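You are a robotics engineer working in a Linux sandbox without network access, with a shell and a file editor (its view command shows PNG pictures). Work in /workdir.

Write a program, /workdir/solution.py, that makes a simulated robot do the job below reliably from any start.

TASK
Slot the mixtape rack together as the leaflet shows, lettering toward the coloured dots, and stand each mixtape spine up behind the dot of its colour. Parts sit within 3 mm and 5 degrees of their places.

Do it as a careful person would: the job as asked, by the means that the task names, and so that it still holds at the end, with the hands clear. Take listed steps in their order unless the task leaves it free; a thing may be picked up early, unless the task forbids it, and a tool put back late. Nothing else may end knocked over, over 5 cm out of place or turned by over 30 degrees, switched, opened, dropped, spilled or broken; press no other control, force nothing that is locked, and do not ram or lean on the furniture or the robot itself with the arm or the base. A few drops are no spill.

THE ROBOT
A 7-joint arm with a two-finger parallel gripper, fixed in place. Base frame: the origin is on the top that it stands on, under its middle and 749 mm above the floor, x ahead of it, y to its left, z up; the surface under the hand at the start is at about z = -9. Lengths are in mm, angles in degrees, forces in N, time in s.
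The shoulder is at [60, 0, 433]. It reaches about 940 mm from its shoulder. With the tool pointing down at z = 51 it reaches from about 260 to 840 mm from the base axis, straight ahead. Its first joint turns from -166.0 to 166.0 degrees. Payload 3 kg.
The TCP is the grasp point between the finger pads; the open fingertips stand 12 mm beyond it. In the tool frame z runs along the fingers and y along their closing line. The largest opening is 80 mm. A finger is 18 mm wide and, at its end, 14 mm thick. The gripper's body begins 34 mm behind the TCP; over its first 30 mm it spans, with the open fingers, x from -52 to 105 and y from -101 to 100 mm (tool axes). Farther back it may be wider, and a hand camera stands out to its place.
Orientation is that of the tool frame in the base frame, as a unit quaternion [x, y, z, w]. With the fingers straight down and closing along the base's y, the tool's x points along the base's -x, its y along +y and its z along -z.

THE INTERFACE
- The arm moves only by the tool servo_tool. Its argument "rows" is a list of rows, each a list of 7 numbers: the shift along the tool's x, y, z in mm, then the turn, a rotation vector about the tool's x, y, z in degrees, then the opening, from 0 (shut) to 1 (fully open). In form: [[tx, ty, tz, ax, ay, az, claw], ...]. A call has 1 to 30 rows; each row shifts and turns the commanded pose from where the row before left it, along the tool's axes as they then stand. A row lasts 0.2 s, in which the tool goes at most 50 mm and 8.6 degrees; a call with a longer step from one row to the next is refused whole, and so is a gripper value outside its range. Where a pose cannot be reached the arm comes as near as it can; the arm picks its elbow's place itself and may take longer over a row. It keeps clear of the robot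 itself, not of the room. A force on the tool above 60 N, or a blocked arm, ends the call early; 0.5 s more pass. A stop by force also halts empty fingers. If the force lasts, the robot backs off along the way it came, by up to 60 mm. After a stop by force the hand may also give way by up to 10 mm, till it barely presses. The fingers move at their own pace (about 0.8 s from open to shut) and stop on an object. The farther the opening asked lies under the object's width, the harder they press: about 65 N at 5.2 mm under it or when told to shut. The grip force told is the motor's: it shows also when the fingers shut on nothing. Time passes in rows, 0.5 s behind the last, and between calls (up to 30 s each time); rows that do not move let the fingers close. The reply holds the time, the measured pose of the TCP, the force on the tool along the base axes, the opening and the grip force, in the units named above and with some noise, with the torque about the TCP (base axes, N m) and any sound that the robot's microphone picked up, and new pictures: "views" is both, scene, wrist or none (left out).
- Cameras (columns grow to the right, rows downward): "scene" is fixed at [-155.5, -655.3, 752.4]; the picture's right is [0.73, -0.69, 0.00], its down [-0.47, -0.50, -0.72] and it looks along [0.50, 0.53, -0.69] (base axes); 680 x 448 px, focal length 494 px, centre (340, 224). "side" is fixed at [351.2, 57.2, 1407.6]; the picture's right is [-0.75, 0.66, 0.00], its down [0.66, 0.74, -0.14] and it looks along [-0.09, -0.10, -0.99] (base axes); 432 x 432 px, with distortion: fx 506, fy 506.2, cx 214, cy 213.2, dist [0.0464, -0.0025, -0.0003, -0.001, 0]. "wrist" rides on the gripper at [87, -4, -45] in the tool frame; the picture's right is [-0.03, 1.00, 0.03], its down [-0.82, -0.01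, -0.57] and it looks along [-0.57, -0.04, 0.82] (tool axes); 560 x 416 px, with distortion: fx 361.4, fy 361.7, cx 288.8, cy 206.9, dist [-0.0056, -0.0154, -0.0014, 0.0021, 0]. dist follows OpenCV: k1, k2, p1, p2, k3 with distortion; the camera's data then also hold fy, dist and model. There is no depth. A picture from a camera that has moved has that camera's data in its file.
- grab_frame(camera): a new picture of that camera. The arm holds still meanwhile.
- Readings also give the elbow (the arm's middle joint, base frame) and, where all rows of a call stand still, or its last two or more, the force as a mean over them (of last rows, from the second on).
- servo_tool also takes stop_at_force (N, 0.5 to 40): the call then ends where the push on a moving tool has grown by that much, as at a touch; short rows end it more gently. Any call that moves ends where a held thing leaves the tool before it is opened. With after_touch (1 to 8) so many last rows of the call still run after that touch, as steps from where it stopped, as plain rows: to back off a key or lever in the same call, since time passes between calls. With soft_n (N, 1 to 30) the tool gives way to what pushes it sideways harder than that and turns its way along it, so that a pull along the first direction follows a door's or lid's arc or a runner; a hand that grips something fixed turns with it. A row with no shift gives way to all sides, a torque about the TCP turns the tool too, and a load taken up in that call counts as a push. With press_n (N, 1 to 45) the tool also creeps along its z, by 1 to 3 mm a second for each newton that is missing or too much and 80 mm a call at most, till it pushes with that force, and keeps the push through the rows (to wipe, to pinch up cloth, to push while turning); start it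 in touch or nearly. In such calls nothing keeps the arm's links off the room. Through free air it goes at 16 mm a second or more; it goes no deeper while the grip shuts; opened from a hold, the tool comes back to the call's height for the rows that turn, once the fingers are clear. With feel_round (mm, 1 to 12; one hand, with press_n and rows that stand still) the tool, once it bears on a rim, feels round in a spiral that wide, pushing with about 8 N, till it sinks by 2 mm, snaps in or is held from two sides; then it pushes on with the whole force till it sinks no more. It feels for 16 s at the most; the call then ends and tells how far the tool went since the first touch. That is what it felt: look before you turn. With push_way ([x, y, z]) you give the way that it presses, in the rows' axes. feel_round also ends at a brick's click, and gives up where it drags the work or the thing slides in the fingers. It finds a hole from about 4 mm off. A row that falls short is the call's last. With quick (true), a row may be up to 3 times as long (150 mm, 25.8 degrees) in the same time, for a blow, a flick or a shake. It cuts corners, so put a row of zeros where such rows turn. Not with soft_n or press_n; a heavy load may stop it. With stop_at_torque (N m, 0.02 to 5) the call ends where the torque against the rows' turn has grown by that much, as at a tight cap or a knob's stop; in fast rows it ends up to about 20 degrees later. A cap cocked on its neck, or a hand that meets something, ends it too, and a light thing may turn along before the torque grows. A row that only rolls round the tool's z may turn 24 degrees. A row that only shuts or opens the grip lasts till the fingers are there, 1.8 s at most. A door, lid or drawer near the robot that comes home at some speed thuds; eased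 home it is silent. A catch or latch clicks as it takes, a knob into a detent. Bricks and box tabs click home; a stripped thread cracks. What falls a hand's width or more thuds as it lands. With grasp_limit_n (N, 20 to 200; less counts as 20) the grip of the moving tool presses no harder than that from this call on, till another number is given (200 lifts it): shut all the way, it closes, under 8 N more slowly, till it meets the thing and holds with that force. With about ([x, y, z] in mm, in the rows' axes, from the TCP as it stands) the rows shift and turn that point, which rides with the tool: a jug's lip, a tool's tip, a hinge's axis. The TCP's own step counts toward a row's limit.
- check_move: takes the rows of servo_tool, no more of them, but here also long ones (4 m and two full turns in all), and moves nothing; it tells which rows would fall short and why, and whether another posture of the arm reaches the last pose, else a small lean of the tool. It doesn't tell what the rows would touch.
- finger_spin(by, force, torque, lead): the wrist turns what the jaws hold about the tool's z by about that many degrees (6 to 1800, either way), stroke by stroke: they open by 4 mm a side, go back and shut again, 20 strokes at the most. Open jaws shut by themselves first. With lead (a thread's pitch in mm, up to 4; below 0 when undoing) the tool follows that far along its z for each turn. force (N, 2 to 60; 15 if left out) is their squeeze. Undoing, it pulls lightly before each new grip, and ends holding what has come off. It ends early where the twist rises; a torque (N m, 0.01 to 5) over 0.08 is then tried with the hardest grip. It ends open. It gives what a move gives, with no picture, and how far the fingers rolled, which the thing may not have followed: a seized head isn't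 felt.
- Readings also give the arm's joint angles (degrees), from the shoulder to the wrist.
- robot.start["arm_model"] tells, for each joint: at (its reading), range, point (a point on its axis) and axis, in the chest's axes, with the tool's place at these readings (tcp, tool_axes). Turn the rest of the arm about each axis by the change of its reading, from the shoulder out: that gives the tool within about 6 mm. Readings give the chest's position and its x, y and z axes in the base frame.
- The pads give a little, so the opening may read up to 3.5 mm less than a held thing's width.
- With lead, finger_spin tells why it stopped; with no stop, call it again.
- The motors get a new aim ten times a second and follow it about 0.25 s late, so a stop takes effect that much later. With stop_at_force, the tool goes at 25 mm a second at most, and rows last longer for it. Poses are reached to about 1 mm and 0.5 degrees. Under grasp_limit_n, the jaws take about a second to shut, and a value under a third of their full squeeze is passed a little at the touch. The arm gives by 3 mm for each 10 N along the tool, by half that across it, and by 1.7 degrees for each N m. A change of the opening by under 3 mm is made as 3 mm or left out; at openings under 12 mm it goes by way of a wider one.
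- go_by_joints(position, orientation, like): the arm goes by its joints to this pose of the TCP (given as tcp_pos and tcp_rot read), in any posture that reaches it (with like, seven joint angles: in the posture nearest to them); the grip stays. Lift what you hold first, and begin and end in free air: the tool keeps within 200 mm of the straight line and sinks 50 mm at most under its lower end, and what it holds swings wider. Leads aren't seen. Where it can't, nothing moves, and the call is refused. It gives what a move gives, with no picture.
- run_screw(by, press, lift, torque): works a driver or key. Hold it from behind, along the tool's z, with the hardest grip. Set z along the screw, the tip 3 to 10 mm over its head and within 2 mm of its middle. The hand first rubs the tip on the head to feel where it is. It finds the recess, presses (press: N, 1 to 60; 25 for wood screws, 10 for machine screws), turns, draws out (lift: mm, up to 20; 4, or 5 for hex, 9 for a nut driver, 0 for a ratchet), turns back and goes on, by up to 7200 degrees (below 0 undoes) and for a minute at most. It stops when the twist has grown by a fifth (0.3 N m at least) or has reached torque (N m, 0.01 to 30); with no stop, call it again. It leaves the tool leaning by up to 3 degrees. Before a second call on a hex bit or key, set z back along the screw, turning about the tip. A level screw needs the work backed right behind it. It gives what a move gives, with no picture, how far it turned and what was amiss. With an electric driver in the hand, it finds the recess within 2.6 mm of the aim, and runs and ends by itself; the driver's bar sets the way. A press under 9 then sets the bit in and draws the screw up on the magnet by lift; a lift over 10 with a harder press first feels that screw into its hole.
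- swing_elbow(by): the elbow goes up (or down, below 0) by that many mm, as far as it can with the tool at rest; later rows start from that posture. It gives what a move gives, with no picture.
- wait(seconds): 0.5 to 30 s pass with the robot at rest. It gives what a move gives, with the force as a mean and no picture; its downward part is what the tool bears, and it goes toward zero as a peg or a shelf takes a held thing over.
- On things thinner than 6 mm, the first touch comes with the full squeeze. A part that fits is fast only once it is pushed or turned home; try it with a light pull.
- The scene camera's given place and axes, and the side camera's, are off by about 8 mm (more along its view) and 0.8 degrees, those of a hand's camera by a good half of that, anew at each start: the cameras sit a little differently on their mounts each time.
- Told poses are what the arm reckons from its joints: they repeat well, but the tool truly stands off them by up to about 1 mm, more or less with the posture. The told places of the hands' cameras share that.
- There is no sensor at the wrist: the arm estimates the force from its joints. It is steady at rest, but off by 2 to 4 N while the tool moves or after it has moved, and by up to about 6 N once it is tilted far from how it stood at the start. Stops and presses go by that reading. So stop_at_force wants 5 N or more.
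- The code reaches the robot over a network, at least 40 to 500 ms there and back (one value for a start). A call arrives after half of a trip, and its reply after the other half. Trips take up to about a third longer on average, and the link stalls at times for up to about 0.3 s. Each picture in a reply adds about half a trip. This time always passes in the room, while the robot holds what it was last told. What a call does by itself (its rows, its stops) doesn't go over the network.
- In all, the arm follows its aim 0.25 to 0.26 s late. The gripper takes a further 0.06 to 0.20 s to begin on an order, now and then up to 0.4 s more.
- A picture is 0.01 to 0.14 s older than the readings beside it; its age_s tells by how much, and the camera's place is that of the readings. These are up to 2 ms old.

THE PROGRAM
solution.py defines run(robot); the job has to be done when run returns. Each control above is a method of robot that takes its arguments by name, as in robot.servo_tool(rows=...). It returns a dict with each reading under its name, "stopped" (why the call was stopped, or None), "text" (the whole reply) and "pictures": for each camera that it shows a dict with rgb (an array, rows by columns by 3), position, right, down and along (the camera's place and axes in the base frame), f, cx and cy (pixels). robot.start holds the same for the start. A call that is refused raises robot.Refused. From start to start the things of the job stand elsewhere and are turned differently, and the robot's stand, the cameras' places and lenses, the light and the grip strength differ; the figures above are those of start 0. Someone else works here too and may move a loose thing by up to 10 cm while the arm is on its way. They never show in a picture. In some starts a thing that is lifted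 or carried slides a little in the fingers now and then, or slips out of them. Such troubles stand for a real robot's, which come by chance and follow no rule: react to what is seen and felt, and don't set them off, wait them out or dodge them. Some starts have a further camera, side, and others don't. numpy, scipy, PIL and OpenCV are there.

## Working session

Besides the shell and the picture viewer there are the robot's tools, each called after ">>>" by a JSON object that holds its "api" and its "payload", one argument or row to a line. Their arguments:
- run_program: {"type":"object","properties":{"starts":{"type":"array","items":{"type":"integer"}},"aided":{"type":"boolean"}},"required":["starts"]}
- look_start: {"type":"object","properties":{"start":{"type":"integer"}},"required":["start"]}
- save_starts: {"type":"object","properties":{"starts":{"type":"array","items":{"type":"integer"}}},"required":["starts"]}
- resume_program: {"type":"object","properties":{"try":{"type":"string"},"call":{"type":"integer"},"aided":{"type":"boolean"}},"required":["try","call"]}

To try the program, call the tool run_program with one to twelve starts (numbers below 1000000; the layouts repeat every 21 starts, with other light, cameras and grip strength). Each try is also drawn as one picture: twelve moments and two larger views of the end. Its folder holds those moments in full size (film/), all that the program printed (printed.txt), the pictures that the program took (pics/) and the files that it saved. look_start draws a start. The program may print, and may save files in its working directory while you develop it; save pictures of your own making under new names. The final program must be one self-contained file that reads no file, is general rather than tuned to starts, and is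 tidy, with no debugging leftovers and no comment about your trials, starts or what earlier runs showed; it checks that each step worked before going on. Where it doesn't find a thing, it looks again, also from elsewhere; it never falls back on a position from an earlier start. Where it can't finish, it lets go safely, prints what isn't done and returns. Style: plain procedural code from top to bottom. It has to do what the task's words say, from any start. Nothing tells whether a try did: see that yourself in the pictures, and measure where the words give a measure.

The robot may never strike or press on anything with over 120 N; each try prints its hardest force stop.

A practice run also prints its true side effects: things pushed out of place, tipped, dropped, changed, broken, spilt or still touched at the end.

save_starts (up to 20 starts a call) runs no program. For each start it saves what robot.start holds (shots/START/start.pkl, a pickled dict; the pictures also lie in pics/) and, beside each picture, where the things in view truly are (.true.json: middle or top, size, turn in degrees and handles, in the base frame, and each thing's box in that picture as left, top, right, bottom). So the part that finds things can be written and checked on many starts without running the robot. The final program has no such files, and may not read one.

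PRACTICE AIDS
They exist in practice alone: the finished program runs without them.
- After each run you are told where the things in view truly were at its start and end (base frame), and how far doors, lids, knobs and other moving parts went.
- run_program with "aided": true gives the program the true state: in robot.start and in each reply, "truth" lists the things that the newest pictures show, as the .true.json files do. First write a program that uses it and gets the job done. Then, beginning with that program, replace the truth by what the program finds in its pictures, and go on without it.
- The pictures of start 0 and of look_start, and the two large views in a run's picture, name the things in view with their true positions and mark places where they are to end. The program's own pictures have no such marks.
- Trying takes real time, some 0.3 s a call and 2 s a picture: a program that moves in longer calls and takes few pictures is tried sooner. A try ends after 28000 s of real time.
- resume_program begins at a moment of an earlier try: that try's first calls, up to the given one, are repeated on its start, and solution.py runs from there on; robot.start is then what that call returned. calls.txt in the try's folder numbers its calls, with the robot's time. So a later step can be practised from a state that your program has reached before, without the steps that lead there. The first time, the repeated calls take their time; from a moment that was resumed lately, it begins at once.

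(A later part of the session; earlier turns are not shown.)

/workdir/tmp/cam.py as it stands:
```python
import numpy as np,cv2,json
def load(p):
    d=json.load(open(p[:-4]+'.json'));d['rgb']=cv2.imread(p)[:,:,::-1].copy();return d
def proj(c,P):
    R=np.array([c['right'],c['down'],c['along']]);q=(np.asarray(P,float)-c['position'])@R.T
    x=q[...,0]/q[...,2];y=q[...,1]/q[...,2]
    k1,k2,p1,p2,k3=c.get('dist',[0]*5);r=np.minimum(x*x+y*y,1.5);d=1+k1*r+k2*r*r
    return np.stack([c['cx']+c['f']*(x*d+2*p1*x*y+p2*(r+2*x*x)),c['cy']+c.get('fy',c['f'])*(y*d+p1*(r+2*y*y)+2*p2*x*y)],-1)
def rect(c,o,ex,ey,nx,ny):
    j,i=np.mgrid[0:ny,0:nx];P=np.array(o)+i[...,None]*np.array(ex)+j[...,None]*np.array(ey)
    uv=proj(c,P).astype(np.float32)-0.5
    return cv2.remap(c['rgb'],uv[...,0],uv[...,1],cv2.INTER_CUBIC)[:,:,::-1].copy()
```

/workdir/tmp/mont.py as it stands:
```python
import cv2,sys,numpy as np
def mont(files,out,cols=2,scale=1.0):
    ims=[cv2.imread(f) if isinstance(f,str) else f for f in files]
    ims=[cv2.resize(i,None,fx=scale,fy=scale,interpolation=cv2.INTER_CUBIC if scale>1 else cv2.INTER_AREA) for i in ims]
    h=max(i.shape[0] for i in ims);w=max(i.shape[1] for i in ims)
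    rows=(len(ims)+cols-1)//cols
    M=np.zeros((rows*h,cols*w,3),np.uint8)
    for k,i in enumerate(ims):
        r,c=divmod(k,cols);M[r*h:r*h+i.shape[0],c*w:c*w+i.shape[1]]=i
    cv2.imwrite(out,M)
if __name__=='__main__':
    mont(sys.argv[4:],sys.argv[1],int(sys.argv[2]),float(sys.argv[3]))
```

```bash
cd /workdir; for n in 21 4 7 9; do echo "=== $n"; grep -v -e cand -e base_in runs/019_start$n/log.txt | awk '/take rail/{f=1} f' | cut -c1-170 | head -90; done
```

```text
=== 21
take rail [105.0 0.0 27.7 0.0 180.0 0.0] 0 0 8 15.7
 snap 34 t 330.8
  refit rail  [-0.1 0.6 -0.4 0.9 0.0 -0.0] 0.88 42
  width 5.2 5.6 [0.2, 0.3, 0.7]
  stuck [0.5, -0.4, 1.2] 5.2 None
  stuck [2.5, 6.1, -11.9] 5.2 None
  stuck [1.0, 4.5, -18.7] 5.5 None
  stuck [-3.2, -9.8, 14.3] 5.0 None
  lifted [-0.9, 0.2, -0.3] 5.0 None
 snap 35 t 374.2
  refit rail held [0.0 -0.1 0.1 -0.0 0.1 0.0] 0.93 18
  true [0.0 -0.1 4.7] 4 22.266
  refit base  [0.3 -0.2 -4.9 0.2 -0.0 -0.5] 0.67 107
 snap 36 t 378.8
  refit rail held [0.0 0.0 0.0 -0.0 0.0 0.0] 0.92 18
  true [0.3 0.9 4.8] 4 22.266
  refit base  [0.1 1.5 2.4 -0.2 -0.0 0.0] 0.57 105
  end [-0.7 -0.7 -23.2 -0.0 0.1 -0.2] STOP [-2.1, 1.6, 2.9]
  pressed 20 [1.0 -0.7 -4.4 -0.1 -0.0 -0.2] STOP [3.0, 4.1, 0.3]
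  pressed 30 [1.0 -0.7 -4.1 -0.1 0.2 0.1] STOP [0.9, 3.2, 0.2]
  pressed 40 [0.7 -0.8 -3.8 -0.0 0.2 -0.0] STOP [1.8, 4.5, 1.8]
 snap 37 t 401.9
  refit base  [-1.0 1.7 2.1 0.1 0.0 0.2] 0.91 182
  refit rail  [1.3 -0.1 -3.0 -0.2 -0.1 -0.1] 0.98 53
  misfit [1.4 0.2 0.5 1.4 -0.4 1.1]
take tape [-7.0 0.0 60.6 0.0 170.0 0.0] 0 1 8 4.0
 snap 38 t 409.0
  refit tape  [-28.4 -0.3 0.8 -0.4 -0.0 -0.1] 0.64 14
TROUBLE tape (0, 147.17000000000002) it is not where it was [301.7 -475.2 120.4 15.2 169.7 -2.2]
 snap 39 t 415.3
 snap 40 t 418.6
 snap 41 t 423.6
  refit base  [-0.8 -0.7 -0.1 0.0 -0.0 -0.0] 0.82 46
  refit tape  [0.8 1.5 0.6 4.3 -0.2 -0.0] 0.88 71
  refit tape  [-2.2 -1.8 0.4 -4.2 0.2 -0.2] 0.95 71
  refit sign  [-1.0 0.6 0.8 0.2 -0.1 -0.2] 1.0 41
  refit divider  [0.0 0.0 0.0 0.0 0.0 -0.0] 0.0 0
  refit tape  [-2.5 -1.7 0.8 -3.7 0.1 -0.3] 0.8 81
  refit rail  [-1.3 0.3 0.4 0.6 0.4 0.1] 0.93 23
  refit tape  [-2.4 -2.7 0.8 -4.6 0.2 -0.3] 0.93 73
  refit divider  [0.0 0.0 0.0 -0.0 0.0 0.0] 0.0 0
  refit tape  [0.8 1.6 0.5 4.5 0.0 -0.5] 0.88 82
  refit tape  [1.3 0.8 0.2 3.9 0.2 -0.4] 0.88 80
  refit tape  [2.2 -2.5 -0.3 0.5 0.1 -0.3] 0.96 75
  refit divider  [0.0 0.0 0.0 0.0 0.0 0.0] 0.0 0
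  refit divider  [-0.4 -1.0 0.5 -0.4 -0.1 0.3] 0.91 75
  refit tape  [-1.6 -1.9 0.1 -4.9 -0.1 -0.4] 0.88 83
  refit tape  [1.9 -2.8 -0.8 -4.9 -0.1 0.0] 0.73 79
UNKNOWN red mixtape [307.0, -473.0, 33.0] 169.0 0 [0.0, 66.0]
UNKNOWN yellow mixtape [320.0, -403.0, 33.0] 169.0 0 [0.0, 66.0]
take tape [-7.0 0.0 60.6 0.0 170.0 0.0] 0 1 8 4.5
 snap 42 t 431.9
  refit tape  [-29.1 -0.6 0.3 -0.2 -0.0 -0.0] 0.92 14
TROUBLE tape (0, 147.17000000000002) it is not where it was [275.7 -467.3 119.4 14.7 169.8 -10.3]
 snap 43 t 438.4
 snap 44 t 441.7
 snap 45 t 446.7
  refit base  [0.9 0.3 0.1 0.0 0.0 0.0] 0.82 57
  refit tape  [0.1 -0.1 0.2 -0.3 0.0 -0.2] 0.87 69
  refit tape  [-0.0 0.5 -0.1 0.4 0.2 0.1] 0.95 77
  refit sign  [0.3 -1.0 -0.0 -0.0 -0.1 0.1] 1.0 41
  refit divider  [0.0 0.0 0.0 0.0 -0.0 -0.0] 0.0 0
  refit tape  [-0.1 -4.2 0.2 -4.0 0.2 0.0] 0.77 76
  refit rail  [-0.1 0.2 0.1 0.2 0.2 -0.3] 1.0 25
  refit tape  [-0.1 -0.3 0.4 -0.0 0.0 0.0] 0.91 77
  refit divider  [0.0 -0.0 -0.0 0.0 -0.0 0.0] 0.0 0
  refit tape  [0.1 -0.7 -0.2 -0.6 -0.0 -0.2] 0.89 81
  refit tape  [0.3 -4.0 -0.2 -3.6 -0.1 0.1] 0.98 85
  refit tape  [0.0 0.2 -0.1 0.0 -0.1 0.1] 0.96 78
  refit divider  [0.0 0.0 0.0 -0.0 -0.0 0.0] 0.0 0
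  refit divider  [0.7 0.1 -0.1 0.1 0.1 -0.0] 0.93 73
  refit tape  [0.2 -0.2 0.3 0.1 0.0 -0.1] 0.93 81
  refit tape  [-0.4 -1.8 0.6 -1.6 -0.1 -0.0] 0.69 80
UNKNOWN red mixtape [307.0, -473.0, 33.0] 169.0 0 [0.0, 66.0]
UNKNOWN yellow mixtape [320.0, -403.0, 33.0] 169.0 0 [0.0, 66.0]
take tape [-7.0 0.0 60.6 0.0 170.0 0.0] 0 1 8 4.6
 snap 46 t 454.9
  refit tape  [-29.8 0.1 0.0 -0.4 -0.0 -0.4] 0.82 14
TROUBLE tape (0, 147.17000000000002) it is not where it was [247.1 -462.3 120.5 14.9 169.8 -13.0]
 snap 47 t 461.3
 snap 48 t 464.6
 snap 49 t 469.6
  refit base  [0.1 0.2 0.2 0.0 0.0 -0.0] 0.85 68
  refit tape  [0.1 0.3 -0.3 0.5 0.0 -0.1] 0.88 74
  refit tape  [-0.1 -0.4 0.3 -0.3 -0.0 -0.1] 0.91 93
  refit sign  [-0.2 0.2 -0.1 0.1 0.0 -0.1] 0.89 42
  refit divider  [0.0 0.0 0.0 0.0 0.0 -0.0] 0.0 0
  refit tape  [-0.1 -0.4 0.3 -0.2 -0.0 0.1] 0.79 88
  refit rail  [0.4 -0.4 -0.0 -0.5 -0.2 0.0] 1.0 24
  refit tape  [-0.2 0.3 -0.1 0.1 0.0 0.1] 0.9 91
=== 4
take rail [0.0 0.0 29.8 -180.0 0.0 0.0] 0 0 8 0.7
 snap 34 t 334.3
  refit rail  [0.0 0.0 -0.1 -0.0 0.0 0.1] 1.0 11
  width 5.9 6.0 [-0.9, -0.3, 4.5]
  lifted [-0.7, 2.2, -0.9] 5.9 None
 snap 35 t 350.8
  refit rail held [0.0 0.2 0.2 -0.0 -0.1 0.0] 0.8 4
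  true [0.2 0.1 -0.2] 0 0.224
  refit base  [0.5 -0.9 -0.1 -0.1 0.1 0.0] 0.95 142
 snap 36 t 355.0
  refit rail held [0.0 -0.0 0.2 0.0 -0.1 0.0] 0.8 4
  true [-0.5 0.1 -0.4] 0 0.224
  refit base  [0.0 0.1 -0.1 0.0 0.1 0.1] 0.93 102
  end [-1.1 -0.4 -19.5 0.0 0.1 0.3] STOP [-0.5, 2.5, -1.1]
  pressed 20 [0.2 0.0 -0.2 0.2 -0.6 0.0] STOP [-0.7, 1.8, 3.0]
 snap 37 t 375.9
  refit base  [-1.0 -0.1 -0.0 0.1 -0.1 -0.0] 0.89 218
  refit rail  [-0.2 0.4 0.4 0.1 -0.2 0.0] 1.0 53
  misfit [-0.2 0.4 0.1 -0.2 0.4 1.2]
take tape [0.0 0.0 64.6 177.3 -0.0 31.3] 0 0 8 4.8
 snap 38 t 386.4
  refit tape  [-0.0 0.6 0.5 0.1 -0.1 0.1] 0.98 21
  width 16.9 16.8 [0.4, 0.3, -0.5]
  lifted [-0.2, 1.4, -0.9] 16.9 None
 snap 39 t 404.1
  refit tape held [-0.2 0.2 -0.2 0.0 -0.3 0.1] 0.99 19
  true [1.1 0.3 0.8] 0 0.436
  refit base  [1.3 -0.4 0.5 0.0 -0.0 0.1] 0.97 102
 snap 40 t 407.4
  refit tape held [0.1 -0.0 1.0 0.0 0.6 -0.0] 1.0 19
  true [0.7 0.4 -0.6] 0 0.436
  refit base  [-0.2 0.4 -0.5 0.0 -0.0 -0.0] 0.9 90
 snap 41 t 409.6
  refit tape held [-0.0 0.0 -0.2 -0.0 -0.2 0.0] 0.92 13
  true [1.1 0.3 -0.7] 0 0.436
  refit base  [0.4 -0.5 0.3 -0.0 -0.0 -0.0] 0.79 65
  end [-1.5 -0.5 -0.0 -0.2 -0.2 0.1] None [-1.7, 2.4, 2.1]
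 snap 42 t 419.4
  refit base  [-0.0 0.1 -0.3 -0.0 -0.1 -0.0] 0.74 103
  refit tape  [1.3 0.2 1.6 0.1 -0.4 -0.1] 0.96 14
  misfit [1.3 0.2 1.2 1.3 0.1 2.0]
 snap 43 t 433.4
  refit base  [-0.8 -0.2 0.1 0.0 0.1 0.0] 0.87 168
  refit tape  [-1.1 -0.1 -1.7 -0.1 0.2 -0.1] 0.96 19
  misfit [0.2 0.1 -0.3 0.2 -0.1 0.2]
take tape [14.0 0.0 64.6 -180.0 0.0 0.0] 0 0 8 2.1
 snap 44 t 439.9
  refit tape  [0.8 0.4 0.4 0.0 0.2 0.0] 1.0 28
  width 16.4 16.8 [0.1, 2.5, -0.3]
  lifted [-0.3, 2.8, -1.0] 16.4 None
  other posture [-35.4 -1.0 -22.7 162.0 -1.9 18.8 -49.3] [-55.2 -0.9 -2.6 162.0 -0.8 19.0 -50.0]
 snap 45 t 457.0
  refit tape held [-1.1 0.2 0.4 -0.1 -0.4 0.0] 0.99 16
  true [0.5 0.1 -0.0] 0 0.436
  refit base  [1.1 0.0 0.2 -0.0 0.0 -0.1] 0.84 69
 snap 46 t 459.6
  refit tape held [-0.0 0.0 -0.2 -0.0 -0.3 0.0] 0.95 11
  true [0.9 -0.5 0.4] 0 0.436
  refit base  [0.1 0.5 0.2 0.0 -0.0 0.0] 0.71 43
 snap 47 t 461.8
  refit tape held [0.1 -0.0 -0.3 0.0 -0.5 0.0] 0.95 8
  true [0.1 -0.1 0.7] 1 0.436
  refit base  [0.6 -0.9 0.4 0.0 -0.0 0.1] 0.36 13
TROUBLE tape (0, 112.17) the rack is not where it was [254.0 -311.1 143.3 10.8 179.2 -0.7]
 snap 48 t 487.1
 snap 49 t 492.6
 snap 50 t 496.5
  refit base  [-0.9 -0.2 -0.0 0.0 0.0 0.1] 0.9 107
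  refit tape  [0.0 -0.4 0.3 -0.0 -0.1 0.0] 0.98 79
  refit divider  [0.0 0.0 0.0 0.0 0.0 -0.0] 0.0 0
  refit rail  [-0.3 -0.1 -0.3 -0.0 0.1 -0.1] 0.96 39
  refit sign  [-0.9 -1.1 0.9 0.3 0.0 0.2] 0.9 43
  refit tape  [-0.0 1.0 -0.1 0.6 0.3 0.1] 0.98 77
  refit tape  [0.1 -0.4 -0.4 -0.1 -0.1 0.0] 0.94 75
  refit divider  [0.0 -0.0 0.0 0.0 -0.0 0.0] 0.0 0
  refit divider  [-0.7 -0.5 -0.9 0.9 0.1 0.5] 0.94 72
  refit tape  [0.5 0.1 -0.5 -0.2 -0.1 -0.1] 0.99 97
  refit tape  [0.1 0.8 -0.2 0.3 0.2 -0.0] 0.97 77
  refit tape  [0.4 1.3 -0.5 0.9 -0.1 -0.1] 0.97 87
  refit tape  [-0.1 -0.4 -0.3 -0.1 -0.1 0.0] 0.99 92
  refit divider  [0.0 0.0 0.0 -0.0 0.0 -0.0] 0.0 0
  refit tape  [1.3 -0.6 -0.3 -0.9 -0.0 0.1] 0.93 88
  refit tape  [0.0 0.0 0.0 0.0 -0.0 -0.0] 0.0 0
take tape [-14.0 0.0 64.6 0.0 180.0 0.0] 0 1 8 2.0
 snap 51 t 503.1
  refit tape  [0.2 1.0 0.2 1.0 -0.2 0.0] 1.0 28
  width 16.7 16.8 [0.3, 4.1, 0.8]
  lifted [-0.7, 2.0, -1.1] 16.7 None
  other posture [-26.2 -1.2 -32.1 162.0 -2.7 19.1 -48.8] [-42.5 -1.1 -15.6 162.1 -1.0 18.8 -50.0]
 snap 52 t 520.6
=== 7
take rail [-90.0 0.0 28.2 -180.0 0.0 0.0] 0 1 8 5.8
  !! 390.6 {'stops so far': '1, the hardest at 60 N'} [183.1, -207.6, 325.4]
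  !! 393.7 {'stops so far': '1, the hardest at 60 N'} [150.9, -293.5, 125.8]
  !! 395.3 {'stops so far': '1, the hardest at 60 N'} [151.3, -294.3, 95.7]
 snap 38 t 395.3
  refit rail  [0.0 -1.8 -0.2 -0.5 -0.0 -0.0] 0.9 39
  !! 398.0 {'stops so far': '1, the hardest at 60 N'} [151.1, -294.0, 95.7]
  !! 401.8 {'stops so far': '1, the hardest at 60 N'} [153.0, -294.5, 35.8]
  !! 403.4 {'stops so far': '1, the hardest at 60 N'} [153.0, -294.6, 36.1]
  width 4.9 5.7 [-0.4, -0.4, -0.7]
  !! 406.5 {'stops so far': '1, the hardest at 60 N'} [152.7, -294.3, 53.4]
  !! 413.0 {'stops so far': '1, the hardest at 60 N'} [152.2, -293.8, 175.8]
  lifted [-0.3, 0.9, -1.1] 4.9 None
  !! 414.8 {'stops so far': '1, the hardest at 60 N'} [218.3, -303.5, 184.9]
  other posture [-53.1 1.0 -9.1 166.1 0.8 12.8 35.8] [-71.5 1.1 8.9 165.9 -0.8 13.2 37.0]
 snap 39 t 414.8
  refit rail held [0.0 -0.0 -0.3 0.0 0.0 -0.2] 0.98 15
  true [0.5 -0.5 0.3] 0 1.815
  refit base  [-0.5 0.3 -0.1 0.0 0.0 0.1] 0.85 69
  !! 419.9 {'stops so far': '1, the hardest at 60 N'} [218.1, -303.2, 114.0]
 snap 40 t 419.9
  refit rail held [0.0 0.1 -0.4 0.0 -0.1 -0.1] 0.93 17
  true [1.0 0.5 -0.0] 0 0.815
  refit base  [0.5 0.3 -0.6 -0.0 -0.0 0.1] 0.87 63
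  !! 425.6 {'stops so far': '1, the hardest at 60 N'} [218.8, -302.9, 80.9]
  end [0.4 -0.1 -16.5 -0.1 0.2 0.0] STOP [1.6, -2.4, -0.5]
  !! 430.1 {'stops so far': '1, the hardest at 60 N'} [218.3, -303.9, 64.5]
  pressed 20 [-0.7 -0.5 -0.1 0.1 -0.3 0.2] STOP [0.7, -1.5, 2.2]
  !! 431.8 {'stops so far': '1, the hardest at 60 N'} [218.0, -303.1, 64.6]
  !! 434.0 {'stops so far': '1, the hardest at 60 N'} [219.0, -302.9, 86.4]
  !! 435.8 {'stops so far': '1, the hardest at 60 N'} [218.6, -302.5, 136.6]
  !! 440.5 {'stops so far': '1, the hardest at 60 N'} [191.3, -293.2, 255.3]
 snap 41 t 440.5
  refit base  [-0.5 -0.1 0.6 -0.0 -0.1 -0.2] 0.91 247
  refit rail  [0.4 0.0 0.6 -0.3 0.0 -0.0] 0.99 58
  misfit [0.4 0.1 0.8 0.4 -0.1 0.5]
take tape [-14.0 0.0 61.5 0.0 170.0 0.0] 0 1 8 4.8
  !! 445.6 {'stops so far': '1, the hardest at 60 N'} [191.3, -293.2, 255.2]
  !! 448.5 {'stops so far': '1, the hardest at 60 N'} [290.4, -596.9, 127.8]
 snap 42 t 448.5
  refit tape  [1.4 1.1 0.6 0.6 -0.5 0.1] 0.97 28
  !! 451.1 {'stops so far': '1, the hardest at 60 N'} [290.3, -597.1, 127.4]
  !! 454.9 {'stops so far': '1, the hardest at 60 N'} [291.4, -596.5, 68.0]
  !! 456.6 {'stops so far': '1, the hardest at 60 N'} [291.4, -596.3, 68.0]
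  width 16.1 16.0 [0.0, -0.9, -0.2]
  !! 459.7 {'stops so far': '1, the hardest at 60 N'} [290.7, -596.2, 86.5]
  !! 468.0 {'stops so far': '1, the hardest at 60 N'} [290.9, -596.1, 207.2]
  lifted [0.4, -0.6, -1.4] 16.1 None
  !! 471.9 {'stops so far': '1, the hardest at 60 N'} [324.4, -86.6, 208.9]
 snap 43 t 471.9
  refit tape held [0.2 -0.0 0.1 0.0 -0.2 -0.0] 1.0 11
  true [-0.6 0.6 0.3] 0 1.53
  refit base  [-0.3 -0.4 0.3 0.0 0.0 -0.1] 0.95 61
  !! 475.6 {'stops so far': '1, the hardest at 60 N'} [324.5, -87.0, 171.6]
 snap 44 t 475.6
  refit tape held [-0.0 -0.0 0.0 -0.0 0.2 0.0] 1.0 7
  true [-0.3 0.2 0.7] 1 0.53
  refit base  [0.7 0.5 -0.4 0.0 -0.0 0.2] 0.86 18
  !! 478.9 {'stops so far': '1, the hardest at 60 N'} [325.2, -86.8, 144.9]
 snap 45 t 478.9
  refit tape held [-0.2 -0.0 -8.2 0.0 -3.4 0.0] 0.58 5
  true [-0.6 0.4 7.8] 1 1.53
  refit base  [0.0 0.0 0.0 -0.0 -0.0 0.0] 0.0 0
TROUBLE tape (0, 147.17000000000002) the rack is not where it was [325.2 -86.8 144.9 -178.1 13.6 15.2]
  !! 483.9 {'stops so far': '1, the hardest at 60 N'} [325.0, -86.7, 197.0]
  !! 485.9 {'stops so far': '1, the hardest at 60 N'} [324.2, -85.8, 286.7]
  !! 489.8 {'stops so far': '1, the hardest at 60 N'} [291.4, -597.0, 215.5]
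  !! 502.3 {'stops so far': '1, the hardest at 60 N'} [294.0, -596.5, 75.8]
  !! 503.9 {'stops so far': '1, the hardest at 60 N'} [294.0, -596.6, 76.0]
  !! 506.1 {'stops so far': '1, the hardest at 60 N'} [293.2, -596.3, 97.8]
  !! 507.9 {'stops so far': '1, the hardest at 60 N'} [293.2, -596.5, 147.8]
  !! 510.0 {'stops so far': '1, the hardest at 60 N'} [274.6, -592.8, 314.4]
 snap 46 t 510.0
  !! 514.0 {'stops so far': '1, the hardest at 60 N'} [298.4, -628.9, 314.6]
 snap 47 t 514.0
  !! 519.9 {'stops so far': '1, the hardest at 60 N'} [309.4, -570.2, 314.9]
 snap 48 t 519.9
  refit base  [-0.8 -0.9 -0.1 0.0 -0.0 -0.1] 0.82 49
  refit tape  [-0.2 1.2 -0.4 0.3 0.1 -0.0] 1.0 75
  refit tape  [0.0 -1.0 -0.1 -0.4 -0.2 0.0] 0.97 79
  refit sign  [-0.6 0.3 0.0 -0.3 0.1 -0.2] 1.0 31
  refit tape  [0.4 -0.2 -0.4 0.1 0.0 0.1] 0.93 91
  refit tape  [-0.4 -0.1 -0.4 -0.4 0.1 -0.0] 0.97 80
  refit tape  [1.7 3.0 -0.5 2.3 0.4 -0.3] 0.96 76
  refit tape  [-0.3 -0.1 -0.2 -0.4 -0.1 0.0] 0.98 76
  refit divider  [0.0 -0.0 0.0 0.0 0.0 -0.0] 0.0 0
  refit rail  [0.6 0.2 0.1 0.1 -0.2 0.0] 0.86 33
  refit tape  [-0.4 4.0 0.3 3.7 0.0 0.3] 0.95 80
  refit tape  [-0.4 -3.3 0.6 -3.0 0.0 -0.1] 0.81 82
  refit tape  [0.3 0.6 0.3 0.9 -0.1 0.0] 0.98 81
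=== 9
take rail [-15.0 0.0 29.9 179.3 -0.0 15.7] 0 1 8 4.1
 snap 34 t 346.1
  refit rail  [0.0 -0.1 -0.1 0.0 0.0 -0.0] 0.98 9
  width 6.1 6.0 [0.9, 0.2, 1.8]
  lifted [2.5, -0.3, -1.9] 6.1 None
  other posture [-49.2 -0.8 7.3 165.1 14.1 24.6 22.5] [-70.6 -0.9 29.0 165.2 15.1 24.5 22.0]
 snap 35 t 364.5
  refit rail held [-0.0 0.2 0.0 -0.0 -0.0 0.0] 0.88 4
  true [1.0 0.0 -0.4] 0 1.12
  refit base  [0.3 0.2 -0.3 0.0 0.0 0.0] 0.89 185
 snap 36 t 369.3
  refit rail held [-0.0 0.0 0.0 0.0 -0.0 0.0] 0.88 4
  true [1.9 -0.3 0.0] 0 0.12
  refit base  [0.1 -0.2 0.3 0.0 0.0 -0.0] 0.87 122
  end [2.8 -0.2 -17.1 -0.1 -0.3 0.0] STOP [1.6, 0.8, 0.3]
  pressed 20 [-0.3 -0.3 -0.7 -0.2 0.1 -0.0] STOP [2.9, -3.8, -0.7]
 snap 37 t 389.6
  refit base  [-0.3 0.0 0.2 -0.1 -0.1 -0.1] 0.9 257
  refit rail  [0.2 -0.0 0.7 -0.3 0.1 0.1] 0.99 54
  misfit [0.2 -0.4 1.7 0.2 0.4 1.0]
 snap 38 t 403.7
  refit base  [-0.1 0.3 -0.1 -0.0 -0.0 -0.0] 0.9 255
  refit rail  [0.0 -0.1 -0.5 -0.2 -0.1 0.0] 0.99 53
  misfit [0.3 -0.6 0.7 0.3 0.3 1.0]
take tape [-7.0 0.0 64.8 0.0 180.0 0.0] 0 0 8 5.4
 snap 39 t 412.5
  refit tape  [0.2 0.5 -0.0 0.8 0.1 0.1] 0.99 28
  width 17.0 16.8 [1.5, 0.1, 1.3]
  lifted [1.4, -0.8, -3.3] 17.0 None
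  refused [-95.6 -5.4 52.1 156.5 9.3 27.3 -64.3] [-60.3 11.2 58.4 151.3 156.6 -24.8 -173.0] it found no way there; nothing moved
  refused [-80.8 2.9 58.2 154.1 82.0 1.0 -117.5] [-60.3 11.2 58.4 151.3 156.6 -24.8 -173.0] it found no way there; nothing moved
 snap 40 t 442.5
  refit tape held [-0.1 -0.1 0.1 0.0 -0.1 0.0] 1.0 18
  true [-0.3 -0.0 0.1] 0 0.234
  refit base  [-0.0 -0.3 -0.1 0.1 0.1 0.1] 0.89 136
 snap 41 t 445.9
  refit tape held [-0.1 0.0 0.1 0.0 -0.0 0.0] 1.0 18
  true [-0.0 -0.1 0.5] 0 0.234
  refit base  [0.1 -0.1 0.1 0.0 0.0 -0.0] 0.89 110
 snap 42 t 449.0
  refit tape held [-0.0 0.0 0.1 0.0 -0.0 0.0] 0.98 18
  true [0.3 0.2 0.5] 0 0.234
  refit base  [0.0 0.1 -0.3 0.1 0.0 0.0] 0.86 94
  end [0.9 -0.3 0.4 0.0 0.1 0.1] STOP [1.1, -0.5, 2.3]
 snap 43 t 461.2
  refit base  [-0.1 -0.1 0.0 -0.0 0.0 0.0] 0.83 119
  refit tape  [-1.6 0.1 -0.0 -0.1 0.4 -0.1] 1.0 21
  misfit [-1.6 0.2 0.4 -1.6 -0.1 -0.4]
take tape [-7.0 0.0 64.8 0.0 180.0 0.0] 0 0 8 5.0
 snap 44 t 473.9
  refit tape  [0.2 -0.2 -0.3 0.0 -0.3 0.1] 1.0 28
  width 16.3 16.8 [0.1, 0.2, 0.8]
  lifted [0.7, -0.1, -2.6] 16.3 None
  refused [-48.4 -12.8 4.2 167.7 2.5 24.8 -59.1] [-82.9 10.5 73.1 148.0 160.2 -30.7 -185.0] it found no way there; nothing moved
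  refused [-60.5 -1.2 33.3 158.1 80.4 -2.7 -121.3] [-82.9 10.5 73.1 148.0 160.2 -30.7 -185.0] it found no way there; nothing moved
 snap 45 t 503.0
  refit tape held [0.8 -0.1 -4.6 0.0 2.8 0.0] 0.93 18
  true [-0.4 0.5 0.3] 3 5.234
  refit base  [-0.2 0.2 0.4 0.1 0.0 -0.0] 0.87 136
 snap 46 t 506.3
  refit tape held [0.2 0.0 -0.2 -0.0 0.1 0.0] 0.97 18
  true [-0.5 0.4 0.9] 0 0.234
  refit base  [0.2 0.1 -0.0 0.1 -0.0 0.0] 0.81 122
 snap 47 t 509.3
  refit tape held [0.0 -0.0 -0.1 -0.0 -0.0 -0.0] 0.94 18
  true [0.0 0.2 0.6] 0 0.234
  refit base  [0.1 -0.0 -0.1 0.0 -0.0 0.1] 0.85 106
  end [-0.2 -0.1 -4.7 0.2 0.2 -0.0] STOP [1.5, 0.3, 1.4]
  pressed 15 [0.7 -0.0 -3.2 0.4 -0.3 -0.2] STOP [2.1, -0.5, 0.2]
 snap 48 t 522.6
  refit tape held [0.2 -0.0 -4.2 -0.1 0.5 -0.1] 0.96 19
  true [-0.1 -0.1 0.4] 1 0.234
  refit base  [0.0 -0.1 -0.0 0.0 -0.0 -0.0] 0.87 106
  end [-0.4 0.4 0.4 0.1 -0.0 0.1] None [2.6, -1.9, 2.4]
 snap 49 t 534.4
  refit base  [-0.1 0.2 -0.2 -0.0 0.0 0.0] 0.86 121
  refit tape  [2.8 -0.0 0.1 -0.1 0.4 -0.1] 0.99 24
  misfit [2.8 0.1 0.4 2.8 -0.1 -0.3]
TROUBLE tape (0, 112.17) it doesn't sit right [325.3 -74.9 172.9 -18.6 176.1 1.4]
 snap 50 t 542.0
 snap 51 t 546.1
 snap 52 t 552.0
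  refit base  [-0.3 0.1 0.4 0.0 -0.0 -0.1] 0.95 127
  refit tape  [-0.5 -0.4 -0.5 -0.4 0.0 0.0] 0.93 66
  refit tape  [0.0 -0.1 0.2 0.0 0.0 0.0] 0.99 77
  refit sign  [-0.2 0.3 0.3 -0.1 -0.1 -0.0] 0.91 72
  refit divider  [0.0 0.0 0.0 0.0 0.0 -0.0] 0.0 0
  refit tape  [0.0 0.0 0.0 0.0 0.0 0.0] 0.0 0
  refit tape  [-0.3 -0.8 -0.3 -0.5 0.1 -0.1] 0.98 95
  refit tape  [0.5 0.6 -0.4 0.6 -0.0 -0.0] 0.98 101
```

```bash
cd /workdir; grep -v -e cand -e base_in runs/019_start7/log.txt | awk '/stops so far/{c++} c<3' | tail -42 | cut -c1-220; grep -n -i -B3 -A3 "60 N" runs/019_start7/calls.txt | head -40 | cut -c1-250
```

```text
 snap 1 t 5.6
 snap 2 t 11.9
 snap 3 t 17.8
 snap 4 t 22.5
 snap 5 t 29.1
 snap 6 t 36.4
 snap 7 t 40.2
 snap 8 t 44.4
 snap 9 t 47.6
  !! 65.5 {'stops so far': '1, the hardest at 60 N', 'stopped in row 30': 'the force on the tool passed its limit at 60 N (the readings are from after the stop) [292.2, -206.4, 50.9]
  !! 67.8 {'stops so far': '1, the hardest at 60 N'} [292.8, -206.0, 137.3]
level 19.311 touch -11.8
mount [-2.6 -8.2 14.9 0.2 -0.7 0.9] 0.95 [289.5 -223.5 7.3 -0.0 0.1 -8.8] [0.6 0.6 0.8 0.2 0.1 0.1]
  refit base  [-0.0 -0.2 0.2 -0.0 -0.0 -0.0] 0.95 2444
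  refit tape  [-0.2 -0.2 -0.2 0.0 -0.0 0.0] 0.95 208
  refit tape  [0.4 0.2 0.1 -0.1 -0.0 -0.0] 0.95 162
  refit sign  [-0.4 0.1 0.3 -0.0 0.1 -0.0] 0.92 688
  refit tape  [0.2 -0.1 -0.6 0.0 -0.0 0.0] 0.95 82
  refit tape  [-0.1 0.3 -0.2 0.1 0.0 -0.0] 0.96 82
  refit tape  [-0.0 0.2 -0.7 -0.0 0.0 0.1] 0.94 91
  refit tape  [0.0 0.2 -0.8 0.0 -0.0 -0.0] 0.94 89
  refit divider  [0.1 -0.5 0.1 -0.1 -0.0 -0.0] 0.9 589
  refit rail  [-0.3 -0.0 0.4 0.0 0.1 0.0] 0.93 633
  refit tape  [0.4 0.3 -0.1 0.2 -0.0 -0.0] 0.89 91
  refit tape  [0.0 -6.0 0.0 -5.2 -0.1 -0.0] 0.9 106
  refit tape  [0.3 0.2 -0.2 0.1 -0.0 0.0] 0.99 129
  refit divider  [0.2 -0.6 0.1 -0.3 -0.0 -0.0] 0.94 356
  refit divider  [-0.5 0.6 0.3 0.1 0.1 -0.0] 0.93 259
  refit divider  [0.6 -0.7 0.1 -0.3 -0.0 -0.0] 0.94 258
take divider [0.0 0.0 50.9 -0.0 -160.0 -0.0] 0 0 8 4.2
```

```bash
cd /workdir; grep -v -e cand -e base_in runs/019_start9/log.txt | awk '/doesn.t sit right/{f=1} f' | cut -c1-170 | grep -v "refit divider" | head -80; cat tmp/ov.py tmp/dev.py
```

```text
TROUBLE tape (0, 112.17) it doesn't sit right [325.3 -74.9 172.9 -18.6 176.1 1.4]
 snap 50 t 542.0
 snap 51 t 546.1
 snap 52 t 552.0
  refit base  [-0.3 0.1 0.4 0.0 -0.0 -0.1] 0.95 127
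  refit tape  [-0.5 -0.4 -0.5 -0.4 0.0 0.0] 0.93 66
  refit tape  [0.0 -0.1 0.2 0.0 0.0 0.0] 0.99 77
  refit sign  [-0.2 0.3 0.3 -0.1 -0.1 -0.0] 0.91 72
  refit tape  [0.0 0.0 0.0 0.0 0.0 0.0] 0.0 0
  refit tape  [-0.3 -0.8 -0.3 -0.5 0.1 -0.1] 0.98 95
  refit tape  [0.5 0.6 -0.4 0.6 -0.0 -0.0] 0.98 101
  refit tape  [0.0 0.0 0.0 0.0 0.0 0.0] 0.0 0
  refit tape  [0.4 -0.5 -0.3 -0.5 -0.1 -0.0] 0.97 110
  refit rail  [0.9 0.2 0.6 0.1 -0.3 0.1] 1.0 69
  refit tape  [0.0 0.7 -0.2 0.6 -0.0 -0.0] 0.95 84
  refit tape  [-0.2 0.9 -0.1 0.6 0.1 -0.0] 0.89 84
 snap 53 t 552.0
  refit base  [-0.3 -0.1 -0.2 0.0 -0.0 0.1] 0.96 23
  refit tape  [0.0 0.0 0.0 -0.0 -0.0 0.0] 0.0 0
TROUBLE tape (0, 112.17) it isn't seen in its place [344.1 -487.9 308.0 -97.6 -132.4 -15.3]
 snap 54 t 558.3
 snap 55 t 563.3
 snap 56 t 569.3
  refit base  [0.6 -0.0 -0.0 -0.1 -0.0 -0.0] 0.97 435
  refit tape  [0.0 0.0 -0.0 0.0 -0.0 0.0] 0.0 0
  refit tape  [-0.0 0.0 0.0 -0.0 0.0 0.0] 0.0 0
  refit sign  [-0.5 0.1 -1.5 -0.1 -0.1 0.0] 0.99 112
  refit tape  [0.4 -0.3 -1.3 -0.5 -0.6 0.2] 0.99 52
  refit tape  [0.0 0.0 0.0 -0.0 0.0 0.0] 0.0 0
  refit tape  [0.0 0.0 0.0 -0.0 -0.0 -0.0] 0.0 0
  refit tape  [0.1 0.4 -0.2 0.4 -0.4 0.1] 1.0 66
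  refit tape  [0.0 0.0 0.0 -0.0 0.0 0.0] 0.0 0
  refit rail  [0.1 0.1 -1.8 0.3 0.4 -0.2] 0.97 101
  refit tape  [0.0 0.0 0.0 -0.0 -0.0 0.0] 0.0 0
  refit tape  [-0.0 0.0 0.0 -0.0 0.0 -0.0] 0.0 0
 snap 57 t 569.3
  refit base  [-0.1 -0.1 -0.3 0.0 0.0 -0.0] 0.97 131
  refit tape  [-0.1 0.1 0.1 0.0 0.1 0.0] 1.0 22
  misfit [2.8 0.6 0.2 2.8 0.6 -0.1]
TROUBLE tape (0, 112.17) it doesn't sit right [338.7 -95.5 308.8 -91.3 -123.9 -25.5]
 snap 58 t 575.2
 snap 59 t 580.1
 snap 60 t 586.0
  refit base  [0.2 -0.1 0.2 -0.1 -0.0 -0.0] 0.98 424
  refit tape  [0.0 0.0 -0.0 0.0 -0.0 0.0] 0.0 0
  refit tape  [-0.0 0.0 0.0 -0.0 0.0 0.0] 0.0 0
  refit sign  [-0.4 0.0 -0.4 -0.0 0.0 0.0] 1.0 110
  refit tape  [-0.1 0.0 0.4 0.0 0.0 0.0] 1.0 52
  refit tape  [0.0 0.0 0.0 -0.0 0.0 0.0] 0.0 0
  refit tape  [0.0 0.0 0.0 -0.0 -0.0 -0.0] 0.0 0
  refit tape  [-0.1 -0.1 -0.2 0.0 -0.1 0.0] 1.0 66
  refit tape  [0.0 0.0 0.0 -0.0 0.0 0.0] 0.0 0
  refit rail  [0.2 0.1 -0.9 -0.2 0.1 0.1] 0.97 101
  refit tape  [0.0 0.0 0.0 -0.0 -0.0 0.0] 0.0 0
  refit tape  [-0.0 0.0 0.0 -0.0 0.0 -0.0] 0.0 0
exec(open('tmp/dev.py').read())
ims=[]
for a in sys.argv[3:]:
    d,ks=a.split(':');S=snaps(sorted(glob.glob('runs/*'+d))[-1])
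    for k in ks.split(','):
        k=int(k);w,v=snapview(S,k-1 if k>0 else k);ims.append(draw(w,v,w['things']))
mont(ims,'tmp/m.png',int(sys.argv[1]),float(sys.argv[2])/2)
import sys,glob,json,pickle,os,time;sys.path.insert(0,'/workdir/tmp')
from cam import load
from mont import mont
for _f in sorted(glob.glob('/workdir/src/[a-y]_*.py')): exec(compile(open(_f).read(),_f,'exec'))
np.set_printoptions(suppress=True,precision=2,linewidth=170)
def draw(world,view,things,scale=2,others=()):
    im=cv2.resize(np.clip(255*(view['image']/255)**0.7,0,255).astype(np.uint8)[:,:,::-1],None,fx=scale,fy=scale,interpolation=cv2.INTER_CUBIC)
    for t in things:
        h=edge_hits(world,view,t,things+list(others),2)
        if not h: continue
        uv=(project(view,moved(placed(world,t,view),SHAPES[t['kind']]['points'][h['expected']]))+.5)*scale-.5
        for p,g in zip(uv,h['confirmed']): cv2.circle(im,(int(p[0]*4),int(p[1]*4)),3,(0,255,0) if g else (0,0,255),-1,cv2.LINE_AA,2)
    return im
KIND={'rack divider':'divider','front rail':'rail','rack sign':'sign','tape rack base':'base'}
def truth_things(T):
    out=[]
    for t in T:
        k=KIND.get(t['name'],'tape' if t['name'].endswith('mixtape') else None)
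        if k: out.append(dict(guess(k,shift(*t['centre'][:2],t['foot_top_z'][0])@turn(z=t['yaw']+(90 if k=='base' else 0)),[1,1,1,.2 if k=='base' else 2,.2,1]),name=t['name']))
    return out
def shot(s):
    st=pickle.load(open(f'/workdir/shots/{s}/start.pkl','rb'));T=json.load(open(f'/workdir/shots/{s}/pics/000_scene.true.json'))['things']
    things=truth_things(T);sg=[t for t in things if t['kind']=='sign'][0];scale=[t for t in T if t['name']=='rack sign'][0]['size'][0]/370
    if not any(t['kind']=='base' for t in things): things.append(dict(guess('base',sg['pose']@turn(z=-90)@shift(x=-131.5*scale),[1]*6),name='base'))
    return st,things,scale
SHOTS=sorted(int(x) for x in os.listdir('/workdir/shots'))
def log(*a):
    if os.environ.get('V'): print(*a)
def replay(d):
    D=pickle.load(open(d+'/survey.pkl','rb'));views=D['views']
    for v in views: v['image']=v['image'].astype(np.float32);v['slack']=np.eye(4)
    world=dict(told_mount=D['told_mount'],mount=D['told_mount'],scale=.97,things=[])
    queue=views if D.get('ordered') else [views[0],views[-2],views[-1]]+views[1:-2]
    queue=list(queue)
    def nxt(*a):
        if not queue: return None
        v=queue.pop(0);v['camera']=v['tool']@world['mount'];return v
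    def fb(r,w):
        v=nxt();return base_in(w,v,D['kit'][:3,3]),v
    globals().update(look=nxt,find_base=fb)
    return world,survey(None,world),D
def snaps(d):
    out=[];f=open(d+'/snaps.pkl','rb');pics=sorted(glob.glob(d+'/pics/*wrist.png'),key=lambda p:int(os.path.basename(p).split('_')[0]))[1:]
    for p in pics:
        try: w,width=pickle.load(f)
        except EOFError: break
        out.append((w,p,width))
    return out
def snapview(S,k):
    w,p,width=S[k];return w,wrist_view(w,load(p),width)
```

```bash
cd /workdir; sed -n 20,34p runs/019_start7/calls.txt | cut -c1-420; cat runs/019_start7/printed.txt | head -20; ls runs/019_start7
```

```text
20 47.6 s go_by_joints
21 48.2 s grab_frame
22 55.6 s servo_tool
23 58.3 s go_by_joints
24 65.5 s servo_tool
25 67.8 s servo_tool
26 77.9 s servo_tool
27 79.7 s go_by_joints
28 82.6 s go_by_joints
29 83.1 s grab_frame
30 85.2 s servo_tool
31 89.1 s servo_tool
32 90.8 s servo_tool
33 93.7 s servo_tool
34 100.4 s servo_tool
divider (0, -168.25) it is not where it was
tape (0, 147.17000000000002) the rack is not where it was
tape (0, 147.17000000000002) the rack is not where it was
tape (0, 147.17000000000002) the rack is not where it was
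calls.txt
film
film.png
log.txt
pics
printed.txt
snaps.pkl
solution.py
survey.pkl
```

```bash
cd /workdir; cat > solution.py <<'EOF'
def run(robot):
    z=robot.start['tcp_pos'][2]
    def go(to):
        r=robot.wait(seconds=0.5); d=r['tcp_pos'][2]-to
        return robot.servo_tool(rows=[[0,0,d/10,0,0,0,0]]*10)
    for pace,n,f in ((1,30,6),(2,20,6),(5,10,6),(5,10,12),(1.5,30,40),(2,8,6),(2,9,6),(5,4,6)):
        go(66)
        r=robot.servo_tool(rows=[[0,0,pace,0,0,0,0]]*n,stop_at_force=f)
        print(pace,n,f,r['tcp_pos'],r['force'],r['stopped'],r.get('stops so far'))
    go(100)
EOF
```

```text
(no output)
```

>>> {"api": "resume_program", "payload": {
  "try": "019_start7",
  "call": 23
}}

```text
start 7: the program ran to its end; ended at 125 s after 26 calls; force stops 2, the hardest at 60 N; side effects: wj swift foot tipped; wj swift collar tipped; wj swift knob tipped; picture: runs/020_start7/film.png
truly, at the start (base frame, mm): rack divider middle [345.0, 132.0, 36.0], turned 171.0 degrees; rack divider middle [346.0, 85.0, 36.0], turned 172.0 degrees; rack divider middle [331.0, 42.0, 36.0], turned 171.0 degrees; rack divider middle [324.0, -4.0, 36.0], turned 171.0 degrees; front rail middle [166.0, -204.0, 24.0], turned 81.0 degrees; rack sign middle [414.0, -243.0, 55.0], turned 81.0 degrees; red mixtape middle [304.0, -599.0, 40.0], turned 171.0 degrees; orange mixtape middle [171.0, -524.0, 40.0], turned 172.0 degrees; yellow mixtape middle [315.0, -528.0, 40.0], turned 171.0 degrees; green mixtape middle [177.0, -488.0, 40.0], turned 171.0 degrees; teal mixtape middle [326.0, -456.0, 40.0], turned 171.0 degrees; blue mixtape middle [165.0, -559.0, 40.0], turned 171.0 degrees; purple mixtape middle [309.0, -563.0, 40.0], turned 171.0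 degrees; pink mixtape middle [320.0, -492.0, 40.0], turned -10.0 degrees; white mixtape middle [182.0, -452.0, 40.0], turned 171.0 degrees; tape rack base middle [290.0, -223.0, 23.0], turned -99.0 degrees
truly, at the end (base frame, mm): rack divider middle [345.0, 132.0, 36.0], turned 171.0 degrees; rack divider middle [346.0, 85.0, 36.0], turned 172.0 degrees; rack divider middle [331.0, 42.0, 36.0], turned 171.0 degrees; rack divider middle [324.0, -4.0, 36.0], turned 171.0 degrees; front rail middle [166.0, -204.0, 24.0], turned 81.0 degrees; rack sign middle [414.0, -243.0, 55.0], turned 81.0 degrees; red mixtape middle [304.0, -599.0, 40.0], turned 171.0 degrees; orange mixtape middle [171.0, -524.0, 40.0], turned 172.0 degrees; yellow mixtape middle [315.0, -528.0, 40.0], turned 171.0 degrees; green mixtape middle [177.0, -488.0, 40.0], turned 171.0 degrees; teal mixtape middle [326.0, -456.0, 40.0], turned 171.0 degrees; blue mixtape middle [165.0, -559.0, 40.0], turned 171.0 degrees; purple mixtape middle [309.0, -563.0, 40.0], turned 171.0 degrees; pink mixtape middle [320.0, -492.0, 40.0], turned -10.0 degrees; white mixtape middle [182.0, -452.0, 40.0], turned 171.0 degrees; tape rack base middle [290.0, -223.0, 23.0], turned -99.0 degrees
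1 30 6 [292.0, -206.3, 50.3] [1.3, -1.4, 0.6] stopped in row 19: the force on the tool changed by as much as was asked; the commanded pose now lies on the row's line, as far along as the tool got None
2 20 6 [292.0, -205.8, 50.3] [0.2, -0.9, 1.5] stopped in row 10: the force on the tool changed by as much as was asked; the commanded pose now lies on the row's line, as far along as the tool got None
5 10 6 [291.8, -205.4, 50.5] [0.3, -1.3, -0.6] stopped in row 5: the force on the tool passed its limit at 60 N (the readings are from after the stop); the commanded pose is now the measured one 1, the hardest at 60 N
5 10 12 [291.8, -205.0, 50.2] [-0.9, 1.1, 4.3] stopped in row 5: the force on the tool changed by as much as was asked; the commanded pose now lies on the row's line, as far along as the tool got 1, the hardest at 60 N
1.5 30 40 [291.9, -205.5, 50.3] [-0.9, -0.9, 2.3] stopped in row 20: the force on the tool changed by as much as was asked; the commanded pose now lies on the row's line, as far along as the tool got 1, the hardest at 60 N
2 8 6 [291.8, -205.1, 50.4] [-0.6, -0.6, 1.9] stopped in row 8: the force on the tool changed by as much as was asked; the commanded pose now lies on the row's line, as far along as the tool got 1, the hardest at 60 N
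2 9 6 [291.7, -206.2, 50.0] [0.7, -0.6, 0.7] stopped in row 9: the force on the tool passed its limit at 60 N (the readings are from after the stop); the commanded pose is now the measured one 2, the hardest at 60 N
5 4 6 [292.0, -205.8, 50.3] [-0.2, 0.1, -2.0] stopped in row 4: the force on the tool changed by as much as was asked; the commanded pose now lies on the row's line, as far along as the tool got 2, the hardest at 60 N
```

```bash
cd /workdir; rm -rf runs/020_start7; python3 tmp/ov.py 2 1.5 start21:38,39,40,42
```

```text
(no output)
```

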